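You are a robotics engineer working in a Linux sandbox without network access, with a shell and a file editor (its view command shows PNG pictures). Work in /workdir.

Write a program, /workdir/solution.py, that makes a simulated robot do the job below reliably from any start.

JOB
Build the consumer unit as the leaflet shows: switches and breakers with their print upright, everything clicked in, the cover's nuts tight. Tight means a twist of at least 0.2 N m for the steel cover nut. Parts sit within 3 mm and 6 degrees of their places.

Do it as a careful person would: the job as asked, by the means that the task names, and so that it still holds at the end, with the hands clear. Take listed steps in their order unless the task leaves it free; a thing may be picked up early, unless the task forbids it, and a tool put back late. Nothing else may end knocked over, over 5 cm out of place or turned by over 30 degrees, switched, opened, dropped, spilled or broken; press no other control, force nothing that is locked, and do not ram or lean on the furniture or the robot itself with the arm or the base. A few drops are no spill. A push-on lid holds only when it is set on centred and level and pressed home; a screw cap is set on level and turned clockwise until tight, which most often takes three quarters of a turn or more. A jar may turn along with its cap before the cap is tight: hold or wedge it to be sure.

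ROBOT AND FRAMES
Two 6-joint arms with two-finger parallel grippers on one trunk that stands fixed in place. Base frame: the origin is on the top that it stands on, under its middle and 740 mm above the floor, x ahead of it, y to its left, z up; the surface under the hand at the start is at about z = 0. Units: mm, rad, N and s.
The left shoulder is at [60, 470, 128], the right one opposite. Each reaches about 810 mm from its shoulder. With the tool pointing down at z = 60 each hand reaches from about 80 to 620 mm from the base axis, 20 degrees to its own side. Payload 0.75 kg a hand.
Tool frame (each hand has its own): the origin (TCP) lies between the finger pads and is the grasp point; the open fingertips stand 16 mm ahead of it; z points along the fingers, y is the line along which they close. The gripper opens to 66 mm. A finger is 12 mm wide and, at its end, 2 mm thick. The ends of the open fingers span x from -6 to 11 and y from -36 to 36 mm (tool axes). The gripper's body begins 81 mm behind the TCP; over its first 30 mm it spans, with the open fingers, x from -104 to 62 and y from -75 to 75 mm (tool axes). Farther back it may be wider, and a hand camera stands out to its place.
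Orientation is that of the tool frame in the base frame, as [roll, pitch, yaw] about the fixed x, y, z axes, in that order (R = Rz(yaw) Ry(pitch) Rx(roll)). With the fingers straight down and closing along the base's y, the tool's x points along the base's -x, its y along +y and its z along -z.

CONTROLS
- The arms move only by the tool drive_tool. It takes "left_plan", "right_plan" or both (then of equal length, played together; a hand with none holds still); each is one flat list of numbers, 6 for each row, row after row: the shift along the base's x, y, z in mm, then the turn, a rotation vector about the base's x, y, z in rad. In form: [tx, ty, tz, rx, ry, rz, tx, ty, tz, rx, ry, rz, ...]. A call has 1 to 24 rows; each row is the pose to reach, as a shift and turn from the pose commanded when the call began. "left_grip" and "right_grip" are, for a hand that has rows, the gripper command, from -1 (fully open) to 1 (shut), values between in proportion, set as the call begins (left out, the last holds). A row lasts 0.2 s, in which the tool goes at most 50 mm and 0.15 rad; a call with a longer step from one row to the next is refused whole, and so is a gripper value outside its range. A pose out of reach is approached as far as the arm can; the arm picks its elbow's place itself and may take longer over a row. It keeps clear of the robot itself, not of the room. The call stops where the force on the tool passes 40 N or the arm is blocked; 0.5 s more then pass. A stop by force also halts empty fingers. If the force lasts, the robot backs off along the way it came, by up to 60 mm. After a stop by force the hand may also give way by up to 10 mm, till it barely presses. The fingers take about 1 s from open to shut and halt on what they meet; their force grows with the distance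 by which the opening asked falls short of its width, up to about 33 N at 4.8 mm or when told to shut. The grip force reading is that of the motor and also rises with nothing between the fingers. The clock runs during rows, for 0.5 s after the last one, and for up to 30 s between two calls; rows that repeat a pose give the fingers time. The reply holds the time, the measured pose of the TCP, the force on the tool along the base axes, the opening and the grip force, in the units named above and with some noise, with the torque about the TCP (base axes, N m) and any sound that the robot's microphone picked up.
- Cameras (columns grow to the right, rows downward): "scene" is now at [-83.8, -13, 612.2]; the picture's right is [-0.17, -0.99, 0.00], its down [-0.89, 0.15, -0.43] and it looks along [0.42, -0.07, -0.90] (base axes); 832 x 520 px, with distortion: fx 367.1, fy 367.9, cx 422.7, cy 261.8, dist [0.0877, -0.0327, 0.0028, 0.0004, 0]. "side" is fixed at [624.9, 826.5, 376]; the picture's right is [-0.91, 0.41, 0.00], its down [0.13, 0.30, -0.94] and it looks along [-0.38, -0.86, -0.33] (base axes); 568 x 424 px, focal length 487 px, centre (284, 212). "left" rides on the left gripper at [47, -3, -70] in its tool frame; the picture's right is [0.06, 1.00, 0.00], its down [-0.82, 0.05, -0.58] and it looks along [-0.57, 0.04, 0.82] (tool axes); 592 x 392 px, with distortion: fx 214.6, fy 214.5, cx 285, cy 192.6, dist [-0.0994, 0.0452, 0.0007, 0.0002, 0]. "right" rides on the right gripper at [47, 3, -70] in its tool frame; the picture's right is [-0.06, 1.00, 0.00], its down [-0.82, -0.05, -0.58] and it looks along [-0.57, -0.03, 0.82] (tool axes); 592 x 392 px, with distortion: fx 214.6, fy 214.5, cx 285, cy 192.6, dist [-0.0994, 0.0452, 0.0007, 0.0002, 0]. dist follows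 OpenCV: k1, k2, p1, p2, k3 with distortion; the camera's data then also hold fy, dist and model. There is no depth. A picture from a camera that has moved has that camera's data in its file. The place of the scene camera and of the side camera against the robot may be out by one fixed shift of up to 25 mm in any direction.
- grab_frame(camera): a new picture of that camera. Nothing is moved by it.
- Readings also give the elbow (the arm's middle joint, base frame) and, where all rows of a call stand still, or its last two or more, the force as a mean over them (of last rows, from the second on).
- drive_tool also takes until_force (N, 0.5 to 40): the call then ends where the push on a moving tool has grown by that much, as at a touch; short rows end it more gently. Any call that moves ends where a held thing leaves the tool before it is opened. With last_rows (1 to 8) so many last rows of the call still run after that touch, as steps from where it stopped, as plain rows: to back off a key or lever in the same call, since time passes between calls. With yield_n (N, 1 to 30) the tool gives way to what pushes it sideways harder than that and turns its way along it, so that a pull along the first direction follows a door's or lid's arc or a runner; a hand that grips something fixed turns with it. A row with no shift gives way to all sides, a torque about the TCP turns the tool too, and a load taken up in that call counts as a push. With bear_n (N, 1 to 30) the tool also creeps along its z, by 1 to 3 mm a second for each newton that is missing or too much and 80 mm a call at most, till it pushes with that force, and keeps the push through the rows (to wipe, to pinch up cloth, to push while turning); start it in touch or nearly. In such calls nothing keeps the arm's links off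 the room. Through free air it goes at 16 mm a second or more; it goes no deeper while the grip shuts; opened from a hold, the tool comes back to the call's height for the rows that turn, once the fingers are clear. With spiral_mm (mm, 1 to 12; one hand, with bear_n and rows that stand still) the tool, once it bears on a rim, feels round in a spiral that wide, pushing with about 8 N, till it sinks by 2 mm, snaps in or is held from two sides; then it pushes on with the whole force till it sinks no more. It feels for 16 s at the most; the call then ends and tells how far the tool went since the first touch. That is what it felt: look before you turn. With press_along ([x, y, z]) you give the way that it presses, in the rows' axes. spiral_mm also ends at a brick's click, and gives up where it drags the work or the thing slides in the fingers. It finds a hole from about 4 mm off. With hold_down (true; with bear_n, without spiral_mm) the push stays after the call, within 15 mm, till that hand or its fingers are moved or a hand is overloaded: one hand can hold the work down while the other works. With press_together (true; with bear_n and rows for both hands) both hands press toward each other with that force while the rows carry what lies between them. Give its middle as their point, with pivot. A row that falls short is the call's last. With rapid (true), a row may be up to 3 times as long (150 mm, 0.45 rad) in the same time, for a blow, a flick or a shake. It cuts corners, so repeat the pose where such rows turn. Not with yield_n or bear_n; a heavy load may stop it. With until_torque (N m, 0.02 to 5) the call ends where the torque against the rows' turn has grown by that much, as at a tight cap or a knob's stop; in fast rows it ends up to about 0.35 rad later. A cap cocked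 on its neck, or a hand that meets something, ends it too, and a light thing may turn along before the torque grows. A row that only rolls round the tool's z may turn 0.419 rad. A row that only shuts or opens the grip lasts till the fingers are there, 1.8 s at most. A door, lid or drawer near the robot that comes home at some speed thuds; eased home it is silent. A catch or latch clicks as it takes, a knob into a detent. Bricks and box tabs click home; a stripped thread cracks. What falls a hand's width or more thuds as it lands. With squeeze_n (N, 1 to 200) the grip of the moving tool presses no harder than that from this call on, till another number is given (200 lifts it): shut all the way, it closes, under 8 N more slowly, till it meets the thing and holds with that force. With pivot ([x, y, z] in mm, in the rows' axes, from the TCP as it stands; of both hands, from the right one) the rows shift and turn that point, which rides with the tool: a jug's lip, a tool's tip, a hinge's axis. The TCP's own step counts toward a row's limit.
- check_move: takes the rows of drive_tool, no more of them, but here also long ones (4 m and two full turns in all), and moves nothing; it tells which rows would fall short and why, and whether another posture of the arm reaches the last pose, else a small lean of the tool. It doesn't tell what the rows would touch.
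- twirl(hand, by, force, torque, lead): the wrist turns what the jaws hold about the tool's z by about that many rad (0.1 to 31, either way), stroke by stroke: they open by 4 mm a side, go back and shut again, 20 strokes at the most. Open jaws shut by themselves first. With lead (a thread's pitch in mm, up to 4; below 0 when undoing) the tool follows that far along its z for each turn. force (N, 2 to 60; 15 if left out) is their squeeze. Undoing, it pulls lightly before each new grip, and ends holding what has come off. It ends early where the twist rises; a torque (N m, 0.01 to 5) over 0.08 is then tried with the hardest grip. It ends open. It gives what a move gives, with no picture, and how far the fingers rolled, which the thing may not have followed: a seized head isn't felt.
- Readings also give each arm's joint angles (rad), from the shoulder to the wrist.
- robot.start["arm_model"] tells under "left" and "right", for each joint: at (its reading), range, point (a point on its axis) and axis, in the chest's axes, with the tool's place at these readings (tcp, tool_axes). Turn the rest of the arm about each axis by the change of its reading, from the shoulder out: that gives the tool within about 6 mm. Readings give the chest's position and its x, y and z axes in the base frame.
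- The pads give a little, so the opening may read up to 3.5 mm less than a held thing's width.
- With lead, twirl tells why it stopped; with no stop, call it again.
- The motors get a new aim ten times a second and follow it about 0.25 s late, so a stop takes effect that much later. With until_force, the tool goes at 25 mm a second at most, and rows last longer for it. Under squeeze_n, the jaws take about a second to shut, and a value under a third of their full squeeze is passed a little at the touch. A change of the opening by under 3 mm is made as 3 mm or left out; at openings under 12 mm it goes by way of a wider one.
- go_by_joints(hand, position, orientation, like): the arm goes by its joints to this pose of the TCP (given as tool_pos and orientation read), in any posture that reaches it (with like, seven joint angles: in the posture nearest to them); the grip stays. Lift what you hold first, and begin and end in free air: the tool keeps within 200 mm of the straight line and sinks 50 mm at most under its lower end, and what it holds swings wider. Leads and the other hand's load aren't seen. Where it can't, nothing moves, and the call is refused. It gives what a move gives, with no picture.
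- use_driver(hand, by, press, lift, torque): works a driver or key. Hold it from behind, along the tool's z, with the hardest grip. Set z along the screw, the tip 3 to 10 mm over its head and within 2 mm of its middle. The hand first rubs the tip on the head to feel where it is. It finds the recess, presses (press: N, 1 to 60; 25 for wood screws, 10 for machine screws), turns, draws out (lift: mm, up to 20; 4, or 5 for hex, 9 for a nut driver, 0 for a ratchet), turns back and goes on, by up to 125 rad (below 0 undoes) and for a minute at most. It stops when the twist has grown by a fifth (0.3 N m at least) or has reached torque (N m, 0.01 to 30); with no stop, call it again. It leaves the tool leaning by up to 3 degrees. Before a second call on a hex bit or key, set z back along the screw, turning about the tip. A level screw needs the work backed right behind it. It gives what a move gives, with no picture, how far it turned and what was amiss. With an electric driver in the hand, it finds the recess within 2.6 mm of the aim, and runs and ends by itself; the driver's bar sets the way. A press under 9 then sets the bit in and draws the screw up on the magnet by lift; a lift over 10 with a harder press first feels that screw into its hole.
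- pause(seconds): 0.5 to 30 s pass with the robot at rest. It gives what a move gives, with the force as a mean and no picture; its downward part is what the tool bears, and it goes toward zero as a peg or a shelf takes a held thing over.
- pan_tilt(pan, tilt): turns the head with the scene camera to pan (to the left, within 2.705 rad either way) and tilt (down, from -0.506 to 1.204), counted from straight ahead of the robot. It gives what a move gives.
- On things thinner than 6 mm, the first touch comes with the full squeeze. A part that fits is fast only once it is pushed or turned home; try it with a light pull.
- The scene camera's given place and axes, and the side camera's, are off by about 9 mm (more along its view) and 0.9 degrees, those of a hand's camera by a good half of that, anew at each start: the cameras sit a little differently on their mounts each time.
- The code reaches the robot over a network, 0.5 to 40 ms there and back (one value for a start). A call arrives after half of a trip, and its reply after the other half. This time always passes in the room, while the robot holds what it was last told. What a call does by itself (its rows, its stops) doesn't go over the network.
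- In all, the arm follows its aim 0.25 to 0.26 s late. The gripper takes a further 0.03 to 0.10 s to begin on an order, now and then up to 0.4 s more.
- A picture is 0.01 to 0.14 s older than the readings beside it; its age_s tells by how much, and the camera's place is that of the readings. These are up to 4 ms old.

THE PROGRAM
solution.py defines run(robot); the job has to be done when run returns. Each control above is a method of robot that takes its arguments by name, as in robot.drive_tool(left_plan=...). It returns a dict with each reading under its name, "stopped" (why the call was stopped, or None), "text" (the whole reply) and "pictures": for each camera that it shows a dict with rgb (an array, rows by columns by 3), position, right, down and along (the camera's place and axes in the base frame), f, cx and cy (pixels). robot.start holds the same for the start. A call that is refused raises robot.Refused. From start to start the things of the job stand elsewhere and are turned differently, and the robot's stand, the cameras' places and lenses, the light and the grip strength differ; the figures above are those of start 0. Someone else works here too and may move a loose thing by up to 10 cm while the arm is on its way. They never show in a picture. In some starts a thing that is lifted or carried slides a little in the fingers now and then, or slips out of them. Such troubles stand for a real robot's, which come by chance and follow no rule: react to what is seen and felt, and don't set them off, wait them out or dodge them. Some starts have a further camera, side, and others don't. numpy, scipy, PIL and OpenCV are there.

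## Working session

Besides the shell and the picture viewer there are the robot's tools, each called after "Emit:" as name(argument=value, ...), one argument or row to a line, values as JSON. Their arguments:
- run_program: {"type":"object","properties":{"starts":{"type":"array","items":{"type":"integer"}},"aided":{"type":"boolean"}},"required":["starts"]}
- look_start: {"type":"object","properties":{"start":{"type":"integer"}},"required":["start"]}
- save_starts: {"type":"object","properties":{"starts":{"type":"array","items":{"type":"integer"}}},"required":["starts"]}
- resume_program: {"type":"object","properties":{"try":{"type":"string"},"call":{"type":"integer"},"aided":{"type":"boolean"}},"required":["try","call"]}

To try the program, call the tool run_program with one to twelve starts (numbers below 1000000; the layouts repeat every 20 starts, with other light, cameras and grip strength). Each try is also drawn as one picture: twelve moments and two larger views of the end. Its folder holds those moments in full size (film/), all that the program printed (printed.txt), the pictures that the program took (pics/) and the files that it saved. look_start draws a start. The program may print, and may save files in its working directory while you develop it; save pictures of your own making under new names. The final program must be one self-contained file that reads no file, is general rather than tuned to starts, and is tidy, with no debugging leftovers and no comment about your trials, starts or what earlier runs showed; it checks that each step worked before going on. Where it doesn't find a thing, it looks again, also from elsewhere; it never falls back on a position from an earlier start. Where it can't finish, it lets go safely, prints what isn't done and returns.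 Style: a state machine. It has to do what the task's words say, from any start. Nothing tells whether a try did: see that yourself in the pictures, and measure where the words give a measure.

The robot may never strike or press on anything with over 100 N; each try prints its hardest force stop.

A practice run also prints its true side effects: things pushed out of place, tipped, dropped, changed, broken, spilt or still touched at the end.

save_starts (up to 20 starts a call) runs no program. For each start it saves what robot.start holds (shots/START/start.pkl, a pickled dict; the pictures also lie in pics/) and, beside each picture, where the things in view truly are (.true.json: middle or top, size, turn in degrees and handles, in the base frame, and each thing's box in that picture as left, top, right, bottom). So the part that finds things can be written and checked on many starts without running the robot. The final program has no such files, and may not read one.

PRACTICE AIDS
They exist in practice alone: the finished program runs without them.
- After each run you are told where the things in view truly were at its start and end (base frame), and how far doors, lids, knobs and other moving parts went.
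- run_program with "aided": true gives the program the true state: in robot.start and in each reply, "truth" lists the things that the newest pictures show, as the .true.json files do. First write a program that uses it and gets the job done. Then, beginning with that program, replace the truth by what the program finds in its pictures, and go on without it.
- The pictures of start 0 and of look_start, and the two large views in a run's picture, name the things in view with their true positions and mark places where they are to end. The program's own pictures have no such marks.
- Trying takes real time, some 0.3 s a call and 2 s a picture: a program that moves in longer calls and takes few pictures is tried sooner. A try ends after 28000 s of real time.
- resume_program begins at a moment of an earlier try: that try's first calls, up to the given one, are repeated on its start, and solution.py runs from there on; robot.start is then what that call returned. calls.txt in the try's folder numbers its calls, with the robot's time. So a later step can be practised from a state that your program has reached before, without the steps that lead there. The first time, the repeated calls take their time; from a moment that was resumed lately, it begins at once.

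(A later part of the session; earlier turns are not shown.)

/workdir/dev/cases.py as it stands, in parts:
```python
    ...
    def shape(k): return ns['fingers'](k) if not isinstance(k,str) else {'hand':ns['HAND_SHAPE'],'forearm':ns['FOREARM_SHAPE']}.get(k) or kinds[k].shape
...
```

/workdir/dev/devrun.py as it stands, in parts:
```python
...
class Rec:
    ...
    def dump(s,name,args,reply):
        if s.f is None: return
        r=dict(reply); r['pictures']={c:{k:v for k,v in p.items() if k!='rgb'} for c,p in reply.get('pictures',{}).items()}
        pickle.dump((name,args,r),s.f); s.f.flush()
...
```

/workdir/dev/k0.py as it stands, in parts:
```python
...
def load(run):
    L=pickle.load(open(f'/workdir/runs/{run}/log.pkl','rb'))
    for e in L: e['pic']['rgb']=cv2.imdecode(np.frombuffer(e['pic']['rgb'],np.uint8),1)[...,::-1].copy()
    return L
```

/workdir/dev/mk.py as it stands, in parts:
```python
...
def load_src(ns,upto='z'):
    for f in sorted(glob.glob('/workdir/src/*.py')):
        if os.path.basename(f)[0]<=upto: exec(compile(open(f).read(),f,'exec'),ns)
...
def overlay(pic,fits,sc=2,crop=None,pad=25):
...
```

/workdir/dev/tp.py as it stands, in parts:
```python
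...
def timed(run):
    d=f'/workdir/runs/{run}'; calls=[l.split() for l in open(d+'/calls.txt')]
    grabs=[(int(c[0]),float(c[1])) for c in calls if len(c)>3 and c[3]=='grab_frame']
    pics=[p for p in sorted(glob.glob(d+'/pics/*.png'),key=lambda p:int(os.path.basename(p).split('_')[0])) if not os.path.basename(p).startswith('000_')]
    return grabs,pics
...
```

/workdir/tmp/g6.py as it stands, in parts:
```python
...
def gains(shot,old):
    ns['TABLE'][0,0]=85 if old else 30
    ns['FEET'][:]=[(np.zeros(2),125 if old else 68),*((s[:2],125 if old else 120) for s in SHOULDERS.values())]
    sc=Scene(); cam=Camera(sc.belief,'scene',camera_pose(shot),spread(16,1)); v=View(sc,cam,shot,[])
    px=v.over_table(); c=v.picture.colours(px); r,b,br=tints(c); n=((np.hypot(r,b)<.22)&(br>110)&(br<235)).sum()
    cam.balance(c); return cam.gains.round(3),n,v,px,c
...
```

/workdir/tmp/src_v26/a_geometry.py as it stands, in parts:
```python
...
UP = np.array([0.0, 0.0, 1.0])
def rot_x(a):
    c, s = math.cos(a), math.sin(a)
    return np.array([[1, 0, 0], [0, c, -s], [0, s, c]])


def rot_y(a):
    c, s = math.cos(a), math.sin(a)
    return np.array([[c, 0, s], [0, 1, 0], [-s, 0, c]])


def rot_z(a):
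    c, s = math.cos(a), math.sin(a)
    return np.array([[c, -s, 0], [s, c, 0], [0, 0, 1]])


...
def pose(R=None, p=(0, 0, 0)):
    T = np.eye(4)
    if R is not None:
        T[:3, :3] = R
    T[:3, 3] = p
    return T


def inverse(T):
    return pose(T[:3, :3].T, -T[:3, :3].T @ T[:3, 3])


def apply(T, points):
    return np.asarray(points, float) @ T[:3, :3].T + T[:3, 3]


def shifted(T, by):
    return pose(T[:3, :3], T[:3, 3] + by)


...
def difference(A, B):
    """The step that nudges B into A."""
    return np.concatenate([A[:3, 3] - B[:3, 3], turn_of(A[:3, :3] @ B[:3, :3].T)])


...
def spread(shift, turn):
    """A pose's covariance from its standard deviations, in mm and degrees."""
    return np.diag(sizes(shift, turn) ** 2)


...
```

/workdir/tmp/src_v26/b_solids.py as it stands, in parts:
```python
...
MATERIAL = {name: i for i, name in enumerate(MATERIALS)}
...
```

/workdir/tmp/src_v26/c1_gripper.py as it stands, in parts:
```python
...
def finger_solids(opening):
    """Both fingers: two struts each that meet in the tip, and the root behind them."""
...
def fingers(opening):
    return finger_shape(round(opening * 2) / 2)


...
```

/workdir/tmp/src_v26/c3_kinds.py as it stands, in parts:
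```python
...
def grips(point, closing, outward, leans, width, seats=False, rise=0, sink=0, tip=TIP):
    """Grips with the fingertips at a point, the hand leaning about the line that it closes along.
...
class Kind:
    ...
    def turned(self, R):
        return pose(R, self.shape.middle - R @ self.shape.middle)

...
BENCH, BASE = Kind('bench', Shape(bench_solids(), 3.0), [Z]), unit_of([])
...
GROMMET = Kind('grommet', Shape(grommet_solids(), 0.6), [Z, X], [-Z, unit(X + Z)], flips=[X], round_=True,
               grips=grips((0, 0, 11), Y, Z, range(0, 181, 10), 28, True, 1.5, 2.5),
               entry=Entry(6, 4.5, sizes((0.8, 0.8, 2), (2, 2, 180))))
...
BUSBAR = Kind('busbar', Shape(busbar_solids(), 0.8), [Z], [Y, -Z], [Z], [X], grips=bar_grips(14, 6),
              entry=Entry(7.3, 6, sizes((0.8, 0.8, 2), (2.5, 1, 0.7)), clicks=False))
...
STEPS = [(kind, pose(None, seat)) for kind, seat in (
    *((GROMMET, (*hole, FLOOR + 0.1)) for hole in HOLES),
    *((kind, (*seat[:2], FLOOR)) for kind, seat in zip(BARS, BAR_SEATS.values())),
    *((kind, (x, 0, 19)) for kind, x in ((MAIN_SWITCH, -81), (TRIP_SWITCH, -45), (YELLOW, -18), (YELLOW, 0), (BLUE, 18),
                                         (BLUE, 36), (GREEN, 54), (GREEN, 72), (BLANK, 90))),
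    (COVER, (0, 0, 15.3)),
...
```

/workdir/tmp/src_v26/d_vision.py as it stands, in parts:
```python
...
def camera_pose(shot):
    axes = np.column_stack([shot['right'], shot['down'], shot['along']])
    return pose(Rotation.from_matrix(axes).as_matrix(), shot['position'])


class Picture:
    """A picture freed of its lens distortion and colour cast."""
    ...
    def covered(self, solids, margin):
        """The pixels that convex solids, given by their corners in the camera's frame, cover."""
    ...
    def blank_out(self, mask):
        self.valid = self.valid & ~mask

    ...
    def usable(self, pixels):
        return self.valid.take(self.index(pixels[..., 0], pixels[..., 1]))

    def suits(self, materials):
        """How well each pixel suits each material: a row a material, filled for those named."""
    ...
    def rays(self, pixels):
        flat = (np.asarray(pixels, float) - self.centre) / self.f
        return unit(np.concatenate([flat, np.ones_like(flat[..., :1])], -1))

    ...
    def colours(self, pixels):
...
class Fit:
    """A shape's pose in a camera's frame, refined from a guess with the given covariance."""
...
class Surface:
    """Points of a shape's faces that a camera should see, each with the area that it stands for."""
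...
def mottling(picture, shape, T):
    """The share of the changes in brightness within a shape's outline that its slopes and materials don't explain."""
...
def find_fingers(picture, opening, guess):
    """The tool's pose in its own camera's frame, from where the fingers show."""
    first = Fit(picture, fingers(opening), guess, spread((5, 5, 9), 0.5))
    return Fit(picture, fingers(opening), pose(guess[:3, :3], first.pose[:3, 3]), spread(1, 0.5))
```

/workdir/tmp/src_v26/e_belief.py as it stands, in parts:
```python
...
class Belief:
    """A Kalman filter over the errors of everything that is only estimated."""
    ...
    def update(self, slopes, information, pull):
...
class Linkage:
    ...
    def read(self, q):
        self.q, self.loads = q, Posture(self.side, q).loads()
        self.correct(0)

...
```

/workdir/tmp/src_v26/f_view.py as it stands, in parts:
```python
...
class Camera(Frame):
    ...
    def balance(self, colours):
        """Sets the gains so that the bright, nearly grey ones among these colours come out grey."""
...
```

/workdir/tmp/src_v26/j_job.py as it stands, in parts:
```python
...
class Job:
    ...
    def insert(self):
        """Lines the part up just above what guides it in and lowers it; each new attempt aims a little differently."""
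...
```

```bash
cd /workdir; cat src/g_room.py | sed -n 1,143p; sed -n 1,60p src/b_solids.py
```

```text
# ---------------------------------------------------------------- keeping clear

# The camera's post and the arms' pedestals; the leaflet with its stand, in the leaflet's own frame.
FIXTURES = blocks_of([box((-120, 50), (-50, 50), (0, 130), 'robot'), box((-130, 25), (-25, 25), (0, 700), 'robot'),
                      *(box((60 - r, 60 + r), (s * 470 - r, s * 470 + r), (0, top), 'robot')
                        for s in SIDES for r, top in ((105, 15), (75, 180)))])
LEAFLET = blocks_of([box((-210, 210), (0, 300), (-60, 0), 'white')])
LEAFLET_ON_BENCH = pose(rot_x(radians(60)), (0, 122, 3))
AMPLE, HIGH_ROAD = 30.0, 95.0


def beads_at(side, q, beads):
    """The forearm's beads and the given ones of the tool, in the base frame, for each row of joint angles."""
    posture = Posture(side, q)
    forearm = posture.elbow[:, None] + np.linspace(0, 1, 7)[:, None] * (posture.wrist - posture.elbow)[:, None]
    points = np.hstack([beads[:, :3] @ posture.tool[:, :3, :3].transpose(0, 2, 1) + posture.tool[:, None, :3, 3], forearm])
    return points, np.append(beads[:, 3], np.full(7, 45))


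def carried(kind, held_at):
    """The beads of a part that a hand holds at a pose in its tool frame."""
    return np.pad(apply(held_at, kind.beads), ((0, 0), (0, 1)))


class Room:
    """The ground, and obstacles that each have a pose and blocks; round ones are turned about their z."""

    def __init__(self, ground, obstacles):
        self.ground, self.obstacles = ground, obstacles

    @classmethod
    def of(cls, scene, without):
        return cls(scene.ground, [(np.eye(4), FIXTURES, False), (scene.bench.pose @ LEAFLET_ON_BENCH, LEAFLET, False)]
                   + [(thing.pose, thing.kind.blocks, thing.kind.round) for thing in scene.things if thing is not without])

    def with_arm(self, posture, opening):
        return Room(self.ground, self.obstacles + [
            (posture.tool, hand_blocks(opening), False),
            (pose(posture.forearm, posture.elbow), blocks_of(FOREARM_SHAPE.solids), False)])

    def clearance(self, points, radii):
        """How far each row of beads is from everything, up to AMPLE."""
        flat, reach = points.reshape(-1, 3), np.tile(radii, len(points)) + AMPLE
        gaps = flat[:, 2] - self.ground(flat)
        for T, blocks, round_ in self.obstacles:
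            low, high = blocks[:, 0].min(0), blocks[:, 1].max(0)
            top = T[2, 3] + np.maximum(T[2, :3] * low, T[2, :3] * high).sum()
            which = np.flatnonzero(flat[:, 2] - reach < top)
            local = (flat[which] - T[:3, 3]) @ T[:3, :3]
            near = np.maximum(low - local, local - high).max(1) < reach[which]
            which, local = which[near], local[near]
            if round_:
                local = np.column_stack([norm(local[:, :2], axis=1), np.zeros(len(local)), local[:, 2]])
            beyond = np.maximum(blocks[:, 0] - local[:, None], local[:, None] - blocks[:, 1])
            distance = norm(np.maximum(beyond, 0), axis=2) + np.minimum(beyond.max(2), 0)
            gaps[which] = np.minimum(gaps[which], distance.min(1))
        return np.minimum((gaps.reshape(len(points), -1) - radii).min(1), AMPLE)


def levers(side, path):
    """About how far the hand goes for each rad of each joint."""
    return np.array([norm(Posture(side, path).tool[:, :3, 3] - SHOULDERS[side], axis=1).max(), 450, 450, 250, 250, 250])


def sampled(side, corners, pitch):
    """Joint angles along straight lines between corners, about that many mm of the hand's way apart."""
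    path, scale = [corners[:1]], levers(side, corners)
    for a, b in itertools.pairwise(corners):
        path.append(np.linspace(a, b, 2 + int(norm((b - a) * scale) / pitch))[1:])
    return np.vstack(path)


def lacking(gaps, wanted, ramp):
    """The most by which the gaps along a path fall short; from its ends on, what is wanted grows by a ramp."""
    steps = ramp * np.arange(len(gaps))
    return (np.minimum(wanted, np.minimum(gaps[0] + steps, gaps[-1] + steps[::-1]) - 3) - gaps).max()


def route(room, side, start, goal, beads):
    """The corners of a way by the joints that keeps clear: straight if it can, else raised and drawn in."""
    draw, raised = np.random.default_rng(2), np.array([0, -1, 0, 0, 0, 0])
    detours = [[]] + [vias for lift in (0.07, 0.15, 0.27, 0.42) for a, b in [(start + raised * lift, goal + raised * lift)]
                      for vias in ([a], [b], [a, b])]
    for _ in range(90):
        lift, fold = draw.uniform(0.05, 0.4, 2), draw.uniform(0, 0.8)
        middle = start + (goal - start) * draw.random(6) + raised * (lift.mean() + fold) + (0, 0, 1.3 * fold, 0, 0, 0)
        detours.append([start + raised * lift[0], np.clip(middle, LOWEST, HIGHEST), goal + raised * lift[1]])
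    best, shortfall = None, 22
    for vias in detours:
        corners = np.array([start, *vias, goal])
        path = sampled(side, corners, 14)
        points, radii = beads_at(side, path, beads)
        gaps, heights = room.clearance(points, radii), (points[..., 2] - radii).min(1)
        short = max(lacking(gaps, AMPLE - 6, 2.5), min(6, 0.3 * lacking(heights, HIGH_ROAD, 5)))
        if leeway(path).min() > min(0, leeway(start), leeway(goal)) - 0.03 and gaps.min() > min(6, gaps[0], gaps[-1]) - 1 \
                and short < shortfall:
            best, shortfall = corners, short
            if shortfall <= 0:
                break
    return best


class Exit:
    """The straight way of a hand from where it holds a part to where it is clear, with or without the part.

    If need be, it stretches the arm a little past the joint angles that are used otherwise.
    """

    def __init__(self, room, side, kind, at, tool, opening, laden):
        line = np.repeat(tool[None], 18, 0)
        line[:, :3, 3] += np.arange(18)[:, None] * 8 * (UP if laden else -tool[:3, 2])
        path = joints_for(side, line)
        path = path[np.logical_and.accumulate((leeway(path) > -0.12) & (np.abs(path - path[0]).max(1) < 1.2))]
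        self.path, self.tightest, self.stretch = None, -np.inf, 0.0
        if len(path) > 1:
            hand = beads_at(side, path, hand_beads(round(opening)))
            gaps = room.clearance(*hand)
            load = beads_at(side, path, carried(kind, inverse(tool) @ at)) if laden else hand
            rest = (room if laden else Room(room.ground, [(at, kind.blocks, kind.round)])).clearance(*load)
            clear, stretch = np.minimum(np.minimum(gaps, rest), 20), np.maximum(-leeway(path), 0)
            end = (clear + 100 * (clear > 9) + 0.1 * np.minimum(load[0][..., 2].min(1), 90) - 400 * stretch).argmax()
            if clear[end] > 9:
                self.path, self.tightest, self.stretch = path[:end + 1], gaps[:end + 1].min(), stretch[end]


class Station:
    """A hand with a grip on a part at a pose: how it gets there and away, and what that costs."""

    def __init__(self, room, side, kind, at, grip, least, lifts=True):
        self.at, self.tool, self.least, self.cost = at, at @ grip.tool, least, np.inf
        for gap in (14, 8):
            self.opening = min(OPEN, grip.width + gap)
            self.empty = self.laden = Exit(room, side, kind, at, self.tool, self.opening, False)
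            if self.empty.tightest > least + 0.4 * (gap - 8):
                break
        if lifts and self.empty.tightest > least:
            self.laden = Exit(room, side, kind, at, self.tool, grip.width, True)
        tightest = min(self.empty.tightest, self.laden.tightest)
        if tightest > least:
            self.cost = 0.3 * (gap == 8) + 1.2 * max(0.0, 1 - (tightest - least) / 5) \
                + 40 * max(self.empty.stretch, self.laden.stretch)


# ---------------------------------------------------------------- solid models

# A material's look under white light: the logs of red and of blue over green, how far these may
# stray, the range of its brightest channel, and how telling it is.
MATERIALS = {
    'white': (0.00, 0.00, 0.05, 80, 300, 1),
    'grey': (-0.02, 0.04, 0.045, 50, 200, 1),
    'rail': (0.01, 0.00, 0.05, 60, 185, 1),
    'black': (0.00, 0.03, 0.055, 0, 75, 1.5),
    'steel': (0.05, -0.03, 0.08, 30, 300, 1.5),
    'brass': (0.16, -0.52, 0.18, 45, 300, 1.5),
    'copper': (0.45, -0.35, 0.17, 40, 300, 1.5),
    'orange': (0.62, -0.52, 0.15, 55, 300, 2),
    'red': (0.95, -0.10, 0.22, 50, 300, 3),
    'yellow': (0.15, -1.10, 0.26, 105, 300, 3),
    'green': (-0.68, -0.45, 0.19, 35, 240, 2),
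    'blue': (-0.40, 0.55, 0.12, 55, 300, 2),
    'mat': (-0.17, 0.21, 0.05, 35, 185, 0),
    'wood': (0.15, -0.33, 0.09, 50, 300, 0),
    'robot': (0.00, 0.00, 0.12, 0, 135, 0),
    'mirror': (0.00, 0.00, 9, 0, 999, 0),
}
MATERIAL = {name: i for i, name in enumerate(MATERIALS)}
LOOKS = np.array(list(MATERIALS.values()), np.float32)
NOTHING = -1


def box(x, y, z, material):
    return np.array(list(itertools.product(x, y, z)), float), material


def slab(x, profile, material):
    """A convex profile in y and z, drawn out along x."""
    return np.array([(a, y, z) for a in x for y, z in profile], float), material


def lathe(x, y, profile, material, sides=20):
    """A convex profile of radius and z, turned about the upright through x, y."""
    angles = np.arange(sides) * 2 * pi / sides
    wider = 1 + (pi / sides) ** 2 / 3
    return np.array([(x + r * wider * math.cos(a), y + r * wider * math.sin(a), z)
                     for r, z in profile for a in angles]), material


def ring(x, y, profile, material, sides=16):
    angles = np.arange(sides + 1) * 2 * pi / sides
    wider = 1 + (pi / sides) ** 2 / 3
    return [(np.array([(x + r * wider * math.cos(a), y + r * wider * math.sin(a), z)
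                       for r, z in profile for a in angles[i:i + 2]]), material) for i in range(sides)]


def blocks_of(solids):
    """The lowest and highest corner of each solid that is more than a coat of paint."""
    return np.array([(corners.min(0), corners.max(0)) for corners, _ in solids if np.ptp(corners, axis=0).min() > 1.5])


def facets(corners):
    """The planes, the edges and the triangles of a convex solid."""
```

```bash
cd /workdir; cat > dev/off.py <<'E'
"""offline helpers on a run's saved pictures"""
import sys,json,glob,os,pickle,cv2,numpy as np
sys.path.insert(0,'/workdir/dev'); import mk,tp
ns={}; mk.load_src(ns); globals().update(ns)
def shot_of(run,name):
    run=run if '_' in run else '026_start'+run
    p=glob.glob(f'/workdir/runs/{run}/pics/{name}*.png')[0]
    s=json.load(open(p[:-4]+'.json')); s['rgb']=cv2.imread(p)[...,::-1].copy(); s['name']=os.path.basename(p)[:-4]; return s
def gains_of(shot):
    c=Camera(Belief(),'x',np.eye(4),spread(1,1)); pic=Picture(shot)
    px=np.mgrid[:pic.width:3,:pic.height:3].reshape(2,-1).T; c.balance(pic.colours(px[pic.usable(px)])); return c.gains
def rel(A,B): 
    d=difference(inverse(A)@B,np.eye(4)); return np.round(np.r_[d[:3],np.degrees(d[3:])],1)
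def pic_of(shot,opening=None,gains=None):
    pic=Picture(shot,gains_of(shot) if gains is None else gains); tool=None
    if opening is not None:
        s=1 if 'left' in shot['name'] else -1
        R=Rotation.from_matrix(np.column_stack([[.06*s,1,0],[-.82,.05*s,-.58],[-.57,.035*s,.82]])).as_matrix()
        tool=find_fingers(pic,opening,inverse(pose(R,(47,-3*s,-70)))).pose
        pic.blank_out(pic.covered([apply(tool,c) for c,_ in finger_solids(opening)],3))
    return pic,tool
E
cat > tmp/b1.py <<'E'
exec(open('/workdir/dev/off.py').read())
D=dict(pickle.load(open('/workdir/tmp/scene4.pkl','rb'))); B0=D['base']; print(B0.round(2))
ims=[]
g=gains_of(shot_of('204','287_'))
for name,op in (('268_',11),('273_',11),('277_',11),('283_',26),('287_',66)):
    s=shot_of('204',name); pic,tool=pic_of(s,op,g); eye=camera_pose(s)
    held=tool@inverse(BUSBAR.grips[6].tool)
    others=[(BUSBAR.shape,inverse(eye)@B0@STEPS[2][1])]
    fb=max((Fit(pic,BASE.shape,inverse(eye)@B0,spread(10,3),others,seed) for seed in range(6)),key=lambda f:f.match)
    best=[]
    for roll in ([0] if op<12 else (-90,-45,0,45,90)):
        guess=fb.pose@shifted(STEPS[2][1],3*UP)@BUSBAR.turned(rot_x(radians(roll)))
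        f=max((Fit(pic,BUSBAR.shape,guess,spread(4,6),[(BASE.shape,fb.pose)],seed) for seed in range(4)),key=lambda f:f.match)
        best.append(f); print(name,roll,'base',round(fb.match,2),'bar',round(f.match,2),round(Surface(pic,BUSBAR.shape,f.pose,[]).evidence),rel(fb.pose@STEPS[2][1],f.pose))
    ims.append(mk.overlay(pic,[fb,max(best,key=lambda f:f.match)],2,(150,0,450,300)))
cv2.imwrite('/workdir/tmp/v.png',cv2.resize(np.hstack(ims[1:])[...,::-1],None,fx=.66,fy=.66))
E
export OMP_NUM_THREADS=1 OPENBLAS_NUM_THREADS=1; python3 tmp/b1.py
```

```text
[[-2.000e-02  1.000e+00  0.000e+00  3.709e+02]
 [-1.000e+00 -2.000e-02  0.000e+00  4.940e+01]
 [ 0.000e+00 -0.000e+00  1.000e+00  9.130e+00]
 [ 0.000e+00  0.000e+00  0.000e+00  1.000e+00]]
268_ 0 base 0.92 bar 0.91 1824 [-0.2  0.9 14.2 -2.8  0.5 -0.1]
273_ 0 base 0.94 bar 0.94 1821 [ 0.3  0.9  8.3 -1.1  0.1 -0.1]
277_ 0 base 0.74 bar 0.95 1842 [-3.6  3.1  6.   2.4 -0.6 -0.1]
283_ -90 base 0.87 bar 0.95 3137 [  -1.5   -7.2   10.4 -115.3   -0.6   -0.3]
283_ -45 base 0.87 bar 0.67 2483 [ -0.2  -4.1   6.9 -21.6   6.9   2. ]
283_ 0 base 0.87 bar 0.66 2542 [ -0.3  -4.    5.7 -21.3   6.    1.7]
283_ 45 base 0.87 bar 0.95 3221 [ 0.   4.1  2.8 54.3  0.3  0.3]
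283_ 90 base 0.87 bar 0.83 3184 [  0.2   4.8  10.6 117.1   0.7  -0. ]
287_ -90 base 0.89 bar 0.83 2054 [ -3.6  -8.8  32.5 -87.8  13.9  14.9]
287_ -45 base 0.89 bar 0.68 2493 [ -0.9  -4.    7.4 -21.4   6.3   1.8]
287_ 0 base 0.89 bar 0.68 2518 [ -1.1  -3.9   7.3 -20.6   6.2   1.7]
287_ 45 base 0.89 bar 0.96 3167 [ 0.3  3.7  2.1 47.7 -0.4  0.5]
287_ 90 base 0.89 bar 0.79 2151 [ -3.5   4.6  32.4  90.7  14.4 -12.7]
```

View /workdir/tmp/v.png

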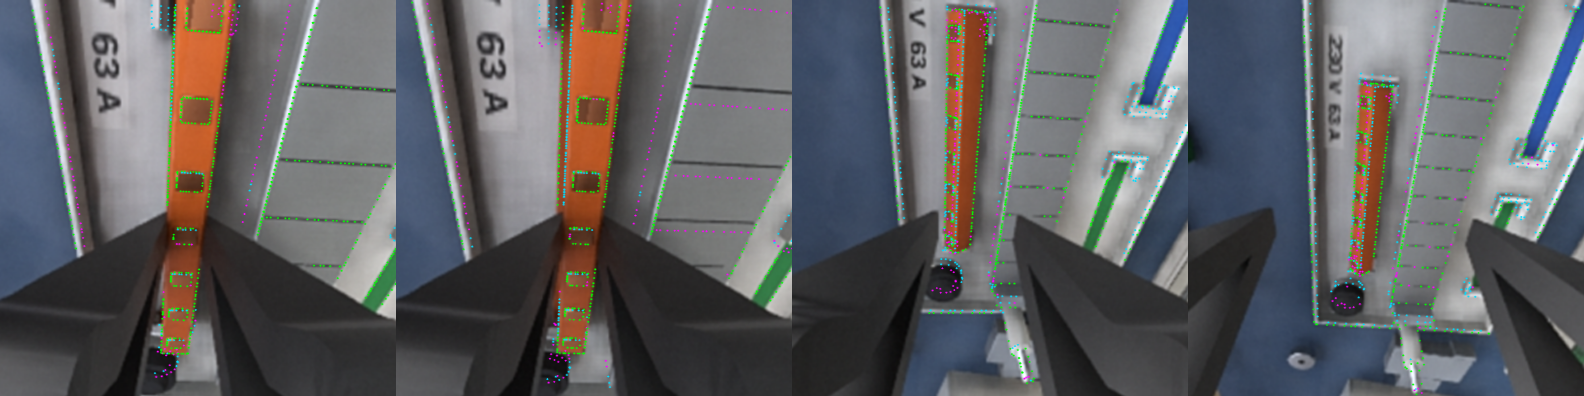

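```bash
cd /workdir; cat > tmp/b2.py <<'E'
exec(open('/workdir/dev/off.py').read())
D=dict(pickle.load(open('/workdir/tmp/scene4.pkl','rb'))); B0=D['base']
g=gains_of(shot_of('204','287_')); B=B0; ims=[]
for name,op in (('266_',11),('268_',11),('273_',11),('277_',11),('283_',26)):
    s=shot_of('204',name); pic,tool=pic_of(s,op,g); eye=camera_pose(s)
    guess=inverse(eye)@B@shifted(STEPS[2][1],6*UP)
    f=max((Fit(pic,BUSBAR.shape,guess,spread(8,6),[],seed) for seed in range(4)),key=lambda f:f.match)
    fs=sorted((Fit(pic,BASE.shape,inverse(eye)@B,spread(sd,sd/4),[(BUSBAR.shape,f.pose)],seed) for seed in range(5) for sd in (2,4,10)),key=lambda f:-f.match)
    fb=fs[0]; B=eye@fb.pose
    print(name,'base',[round(x.match,2) for x in fs[::3]],B[:3,3].round(1),'bar',round(f.match,2),rel(fb.pose@STEPS[2][1],f.pose),'cam',np.round(s['position'],1))
    ims.append(cv2.resize(s['rgb'][:300,150:450],None,fx=1.7,fy=1.7,interpolation=cv2.INTER_CUBIC))
cv2.imwrite('/workdir/tmp/v.png',np.hstack(ims[1:4])[...,::-1])
E
export OMP_NUM_THREADS=1 OPENBLAS_NUM_THREADS=1; python3 tmp/b2.py
```

```text
266_ base [np.float64(0.86), np.float64(0.86), np.float64(0.86), np.float64(0.7), np.float64(0.68)] [364.4  58.4  10.7] bar 0.43 [ 5.1 13.9  6.1 14.6  3.2 -0.5] cam [326.2  88.  186.8]
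268_ base [np.float64(0.95), np.float64(0.95), np.float64(0.95), np.float64(0.95), np.float64(0.95)] [367.5  57.5  10.9] bar 0.94 [-0.2  0.9 14.2 -2.6  0.3 -0.1] cam [326.6  87.2 122.5]
273_ base [np.float64(0.95), np.float64(0.95), np.float64(0.95), np.float64(0.95), np.float64(0.95)] [367.6  57.5  10.6] bar 0.96 [ 0.1 -0.3  8.6 -6.   0.2 -0. ] cam [325.9  87.5 115.8]
277_ base [np.float64(0.95), np.float64(0.95), np.float64(0.95), np.float64(0.95), np.float64(0.95)] [367.7  57.8  10.5] bar 0.96 [ 0.1  3.2  5.8  2.6 -0.3  0. ] cam [323.6  88.3 112.9]
283_ base [np.float64(0.95), np.float64(0.95), np.float64(0.95), np.float64(0.94), np.float64(0.94)] [364.4  58.9  10.2] bar 0.67 [ -0.1  -3.9   7.3 -21.2   7.3   1.9] cam [322.1  89.3 185.6]
```

View /workdir/tmp/v.png

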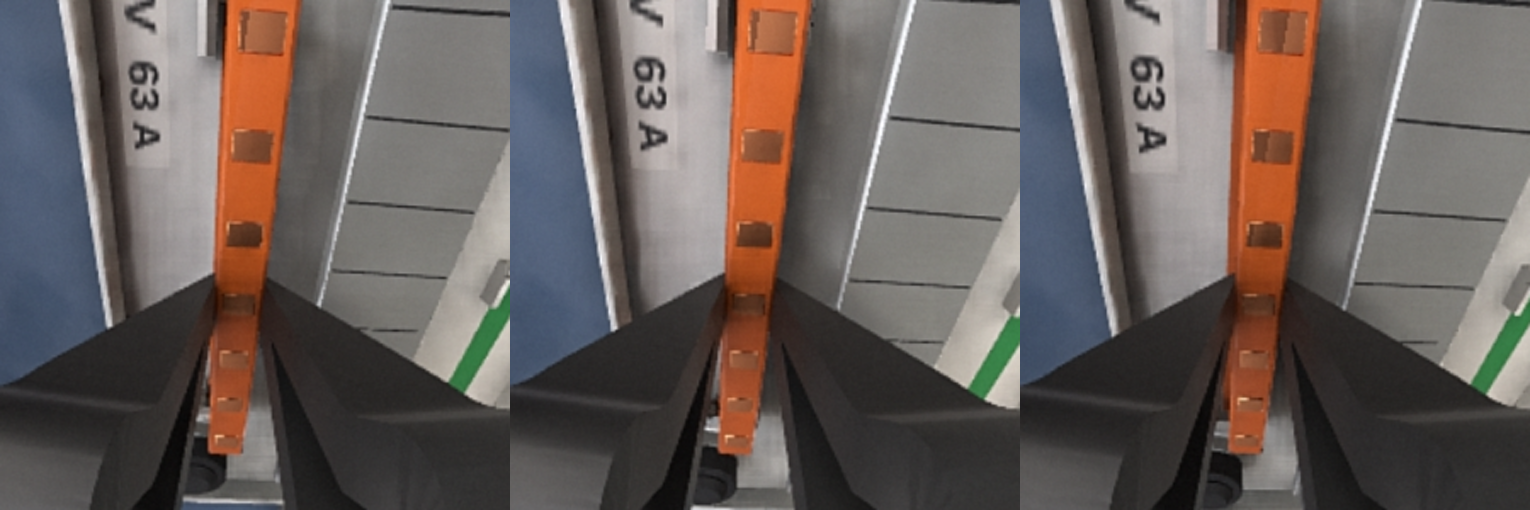

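```bash
cd /workdir; python3 dev/tp.py 026_start208 15 275 5 0.54 35
```

```text
365 365
['#9 21s 012_right', '#12 28s 016_left', '#14 30s 018_left', '#18 36s 023_left', '#21 40s 027_left', '#27 47s 034_left', '#29 50s 036_left', '#31 53s 039_left', '#42 67s 052_left', '#43 67s 053_scene', '#49 79s 061_left', '#52 83s 064_left', '#54 85s 067_left', '#65 99s 080_left', '#67 102s 083_left', '#76 120s 094_left', '#79 125s 098_left', '#85 137s 105_left', '#88 144s 109_left', '#91 151s 112_left', '#95 158s 117_scene', '#98 165s 120_right', '#105 180s 128_left', '#107 182s 131_left', '#114 190s 138_left', '#122 210s 148_left', '#125 219s 151_right', '#130 224s 157_right', '#134 230s 161_right', '#136 235s 164_right', '#142 243s 170_right', '#144 244s 172_right', '#151 250s 180_right', '#155 256s 184_right', '#166 270s 196_scene']
```

View /workdir/tmp/v.png

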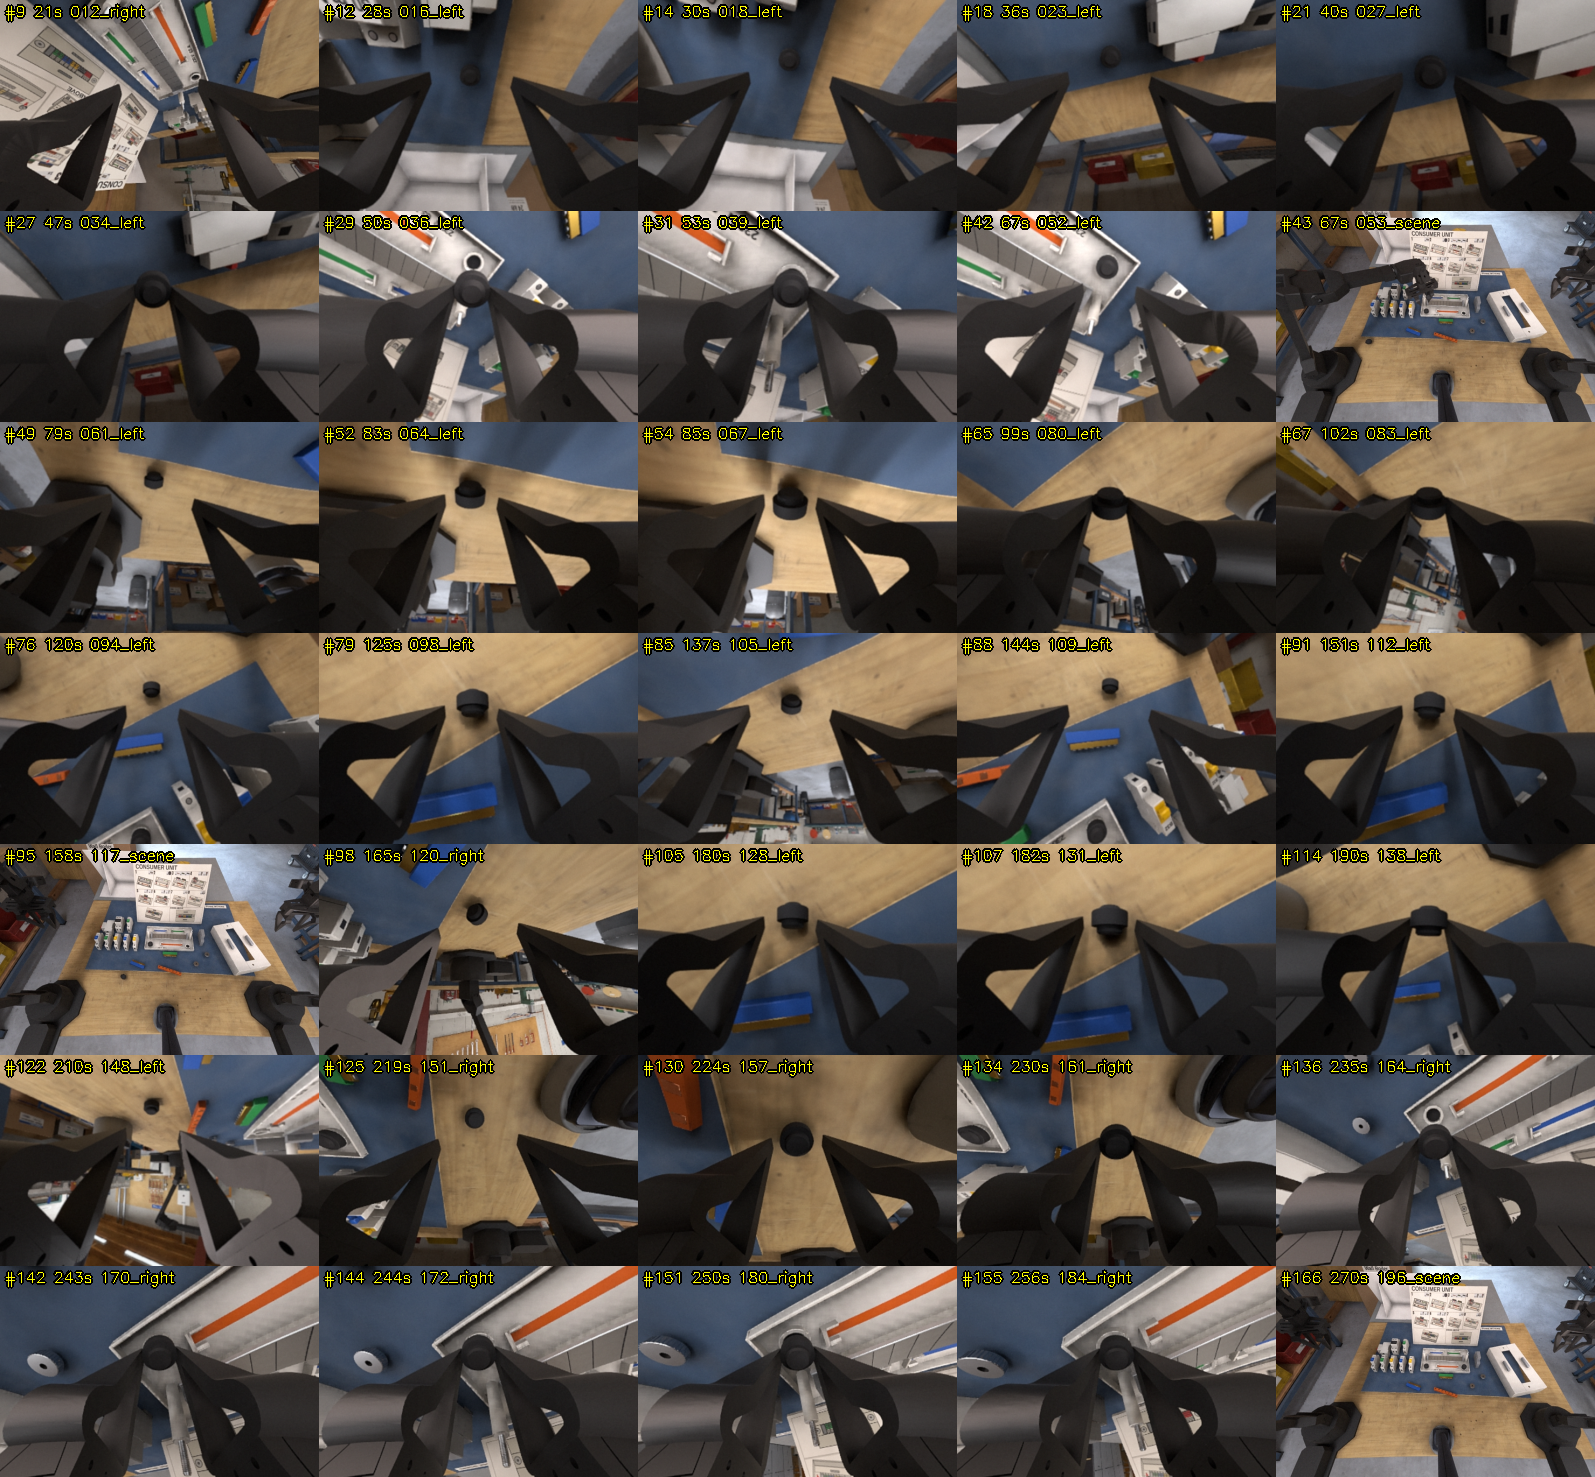

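```bash
cd /workdir; sed -n 60,159p src/b_solids.py; cat src/c1_gripper.py | sed -n 1,45p
```

```text
    """The planes, the edges and the triangles of a convex solid."""
    hull = ConvexHull(corners)
    planes, of_triangle = [], []
    for equation in hull.equations:
        same = [i for i, p in enumerate(planes) if np.abs(p - equation).max() < 1e-5]
        of_triangle.append(same[0] if same else len(planes))
        if not same:
            planes.append(equation)
    edges = []
    for i, (triangle, neighbours) in enumerate(zip(hull.simplices, hull.neighbors)):
        for k, j in enumerate(neighbours):
            if i < j and of_triangle[i] != of_triangle[j]:
                edges.append((corners[np.delete(triangle, k)], hull.equations[i, :3], hull.equations[j, :3]))
    return np.array(planes), edges, [(corners[t], e[:3]) for t, e in zip(hull.simplices, hull.equations)]


class Shape:
    """A union of convex solids, with points spread over its edges, its faces and lines drawn on top."""

    def __init__(self, solids, pitch=1.2, lowest=-np.inf, lines=()):
        def strewn(a, b, left, right):
            n = max(1, round(norm(b - a) / pitch))
            return [(*(a + (b - a) * (i + 0.5) / n), *((b - a) / n), *left, *right) for i in range(n)]

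        planes, first, paint, face_rows = [], [], [], []
        edge_rows = [row for ends in lines for row in strewn(*np.array(ends, float), UP, UP)]
        draw = np.random.default_rng(0)
        for corners, material in solids:
            own, edges, triangles = facets(corners)
            first.append(len(paint))
            planes.append(own)
            paint += [MATERIAL[material]] * len(own)
            for ends, left, right in edges:
                edge_rows += strewn(*ends, left, right)
            for (a, b, c), normal in triangles:
                n = int(norm(np.cross(b - a, c - a)) / 2 / (2.5 * pitch) ** 2 + draw.random())
                face_rows += [(*p, *normal, MATERIAL[material])
                              for p in draw.dirichlet((1, 1, 1), n) @ np.array([a, b, c])]
        self.solids = solids
        self.planes = np.vstack(planes).astype(np.float32)
        self.first, self.paint = np.array(first), np.array(paint)
        self.corners = np.vstack([corners for corners, _ in solids])
        self.low, self.high = self.corners.min(0), self.corners.max(0)
        self.middle, self.radius = (self.low + self.high) / 2, norm(self.high - self.low) / 2
        self.solid_middle = np.array([(c.min(0) + c.max(0)) / 2 for c, _ in solids])
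        self.solid_radius = np.array([norm(c.max(0) - c.min(0)) / 2 for c, _ in solids])
        self.hull = self.corners[ConvexHull(self.corners).vertices]
        edge_rows, face_rows = np.array(edge_rows), np.array(face_rows)
        edge_rows = edge_rows[(self.distance(edge_rows[:, :3]) > -0.05) & (edge_rows[:, 2] > lowest)]
        face_rows = face_rows[self.distance(face_rows[:, :3] + 0.05 * face_rows[:, 3:6]) > 0]
        # Any first few of the face points are a fair sample, with more than their share on small patches.
        counts = np.bincount(face_rows[:, 6].astype(int))[face_rows[:, 6].astype(int)]
        face_rows = face_rows[np.argsort(draw.random(len(face_rows)) * counts ** 0.5)]
        self.edge, self.run, self.left, self.right = np.split(edge_rows, 4, axis=1)
        self.drawn = (self.left == self.right).all(1)
        self.sharp = self.drawn | ((self.left * self.right).sum(1) < math.cos(radians(28)))
        self.edge_lot = np.arange(len(self.edge)) * 0.6180339887 % 1
        self.face, self.face_normal = face_rows[:, :3], face_rows[:, 3:6]
        self.face_paint, self.face_area = face_rows[:, 6].astype(int), (2.5 * pitch) ** 2

    def distance(self, points):
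        """Roughly how far points lie outside the shape; below zero inside."""
        return functools.reduce(np.minimum, ((planes[:, :3] @ points.T + planes[:, 3:]).max(0)
                                             for planes in np.split(self.planes, self.first[1:])))

    def cast(self, eye, rays):
        """Where unit rays from the eye first meet the shape: the distance and the plane."""
        depth, plane = np.full(len(rays), np.inf, np.float32), np.zeros(len(rays), int)
        offset = self.solid_middle - eye
        along = rays @ offset.T
        near = ((offset ** 2).sum(1) - along ** 2 < self.solid_radius ** 2) & (along > -self.solid_radius)
        ends = np.append(self.first[1:], len(self.planes))
        heights = self.planes[:, :3] @ eye + self.planes[:, 3]
        for k in np.flatnonzero(near.any(0)):
            which, own = np.flatnonzero(near[:, k]), slice(self.first[k], ends[k])
            slope = self.planes[own, :3] @ rays[which].T + 1e-12
            at = -heights[own, None] / slope
            entering = np.where(slope < 0, at, -np.inf)
            enter, leave = entering.max(0), np.where(slope > 0, at, np.inf).min(0)
            hit = (enter < leave) & (enter > 0) & (enter < depth[which])
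            depth[which[hit]] = enter[hit]
            plane[which[hit]] = entering[:, hit].argmax(0) + self.first[k]
        return depth, plane


def cast(placed, rays):
    """Casts unit rays from a camera into shapes placed in its frame: distance, material, normal."""
    depth, paint = np.full(len(rays), np.inf, np.float32), np.full(len(rays), NOTHING)
    normal = np.zeros((len(rays), 3))
    for shape, T in placed:
        middle = apply(T, shape.middle)
        along = rays @ middle
        which = np.flatnonzero((middle @ middle - along ** 2 < shape.radius ** 2) & (along > -shape.radius))
        if len(which):
            reach, plane = shape.cast(-T[:3, :3].T @ T[:3, 3], rays[which] @ T[:3, :3])
            nearer = reach < depth[which]
            which, plane = which[nearer], plane[nearer]
            depth[which], paint[which] = reach[nearer], shape.paint[plane]
            normal[which] = shape.planes[plane, :3] @ T[:3, :3].T
    return depth, paint, normal


# ---------------------------------------------------------------- the gripper, in its tool frame

TIP = np.array([2.5, 0.0, 16.0])
OPEN = 66.0
SIDES = (-1, 1)


def finger_solids(opening):
    """Both fingers: two struts each that meet in the tip, and the root behind them."""
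    apex = [(0.8, 0.1, 16), (0.8, 1.0, 16), (0.8, 1.85, -1.5), (0.8, 7.9, -1.5)]
    struts = [apex + [(7.6, 0.1, 16), (7.6, 1.0, 16), (17.35, 5.3, -36), (17.65, 24.5, -36),
                      (7.8, 5.3, -36), (7.8, 24.5, -36)],
              apex + [(-2.6, 0.1, 16), (-2.6, 1.0, 16), (-21.3, 5.2, -36), (-21.3, 20.8, -36),
                      (-10.8, 5.2, -36), (-10.8, 20.8, -36)]]
    roots = [[(x, y, z) for y in (5.3, 26.5) for x, z in outline] for outline in (
        ((7.8, -36), (17.5, -36), (24.5, -43), (27, -51), (25, -59), (18, -62)),
        ((-10.8, -36), (-21.3, -36), (-27, -52), (-25, -60), (-18, -62)),
        ((-20, -57), (20, -57), (-20, -78), (20, -78)))]
    return [((np.array(corners) + (0, opening / 2, 0)) * (1, side, 1), 'robot')
            for side in (1, -1) for corners in struts + roots]


@functools.lru_cache(maxsize=None)
def finger_shape(opening):
    return Shape(finger_solids(opening), pitch=0.7, lowest=-31)


def fingers(opening):
    return finger_shape(round(opening * 2) / 2)


# The rail, the motor, the blind housing and the camera.
HAND_BODY = [box((-30, 20), (-76, 76), (-108, -76), 'robot'), box((-38, 22), (-25, 25), (-200, -105), 'robot'),
             box((-106, -36), (-23, 23), (-140, -86), 'robot'), box((20, 64), (-17, 17), (-102, -64), 'robot')]
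HAND_SHAPE = Shape(HAND_BODY, pitch=10)
UPPER_ARM_SHAPE = Shape([box((-45, 100), (-60, 60), (-40, 335), 'robot')], pitch=20)
FOREARM_SHAPE = Shape([box((-40, FOREARM + 35), (-42, 42), (-32, 32), 'robot')], pitch=20)


def finger_section(back):
    """A finger's extent in x, and outward from its tip's inner face, that far behind its tip."""
    return ((max(-2.6 - 0.36 * back, -27), 7.6 + 0.19 * back + 9 * (back > 55)),
            (min(0.1 * back, 5.3), min(1 + 0.42 * back, 26.5)))
```

```bash
cd /workdir; cat > tmp/gd.py <<'E'
exec(open('/workdir/dev/off.py').read())
ends={204:290,208:520,203:200,211:190}
out=[]
for n in map(int,sys.argv[1:]):
    run=f'026_start{n}'; grabs,pics=tp.timed(run); gains={}; mounts={}
    for (k,t),p in zip(grabs,pics):
        name=os.path.basename(p)[:-4]; side=name.split('_')[1]
        if side=='scene' or t>ends.get(n,150): continue
        s=shot_of(run,name); eye=camera_pose(s)
        if side not in gains:
            gains[side]=gains_of(s); mounts[side]=pic_of(s,66,gains[side])[1]; continue
        pic=Picture(s,gains[side]); tool=mounts[side]
        op=max((66,42,36,26.5),key=lambda o:Fit(pic,fingers(o),tool,spread(.7,.3)).match)
        pic.blank_out(pic.covered([apply(tool,c) for c,_ in finger_solids(op)],3))
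        guesses=[]
        if op==26.5:
            mid=apply(tool,(2.5,0,14))
            guesses=[(pose(R,mid-R@GROMMET.shape.middle),spread(3,8)) for R in (tool[:3,:3]@rot_y(radians(a)) for a in range(0,180,15))]
        else:
            dark=((pic.suits([MATERIAL['black']])[MATERIAL['black']].reshape(pic.valid.shape)>.4)&pic.valid).astype(np.uint8)
            dark=cv2.morphologyEx(dark,cv2.MORPH_OPEN,np.ones((9,9),np.uint8))
            m,lab,st,cen=cv2.connectedComponentsWithStats(dark)
            c=[i for i in range(1,m) if 250<st[i,4]<5000 and abs(cen[i,0]-288)<40 and 60<cen[i,1]<220 and st[i,2]<90 and st[i,3]<100]
            if not c: continue
            i=min(c,key=lambda i:norm(cen[i]-(288,140))); ray=pic.rays(cen[i]); mid=ray*pic.f*29/st[i,2]
            w=eye[:3,:3]@ray; d=(eye[2,3]-18)/max(-w[2],.05)
            if not .6<d/norm(mid)<1.6: continue
            mid=ray*(d+norm(mid))/2
            guesses=[(pose(R,mid-R@GROMMET.shape.middle),spread(5,9)) for R in [eye[:3,:3].T]+[eye[:3,:3].T@rot_z(a*pi/9)@rot_y(pi/2) for a in range(9)]]
        fits=[Fit(pic,GROMMET.shape,g,c) for g,c in guesses]
        sc=lambda f:f.match*(f.support>10)/mottling(pic,GROMMET.shape,f.pose)**.3
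        f=max(fits,key=sc); r=max((Fit(pic,GROMMET.shape,f.pose@GROMMET.flips[0],spread(2.5,3),(),sd) for sd in range(2)),key=lambda f:f.match)
        if max(f.match,r.match)<.7 or Surface(pic,GROMMET.shape,f.pose,[]).match<.5: continue
        out.append(dict(n=n,t=t,name=name,op=op,tool=tool,gains=gains[side],poses=[f.pose,r.pose],match=[f.match,r.match]))
    print(n,len(out),flush=True)
pickle.dump(out,open(f'/workdir/tmp/gd_{sys.argv[1]}.pkl','wb'))
E
export OMP_NUM_THREADS=1 OPENBLAS_NUM_THREADS=1; (time python3 tmp/gd.py 200 201 202 203 204 205) 2>&1 | tail -9 & python3 tmp/gd.py 206 207 208 209 210 211; wait
```

```text
206 24
207 43
208 110
209 134
201 45
202 68
203 96
204 131
205 154

real	1m14.468s
user	1m13.173s
sys	0m0.548s
210 155
211 184
```

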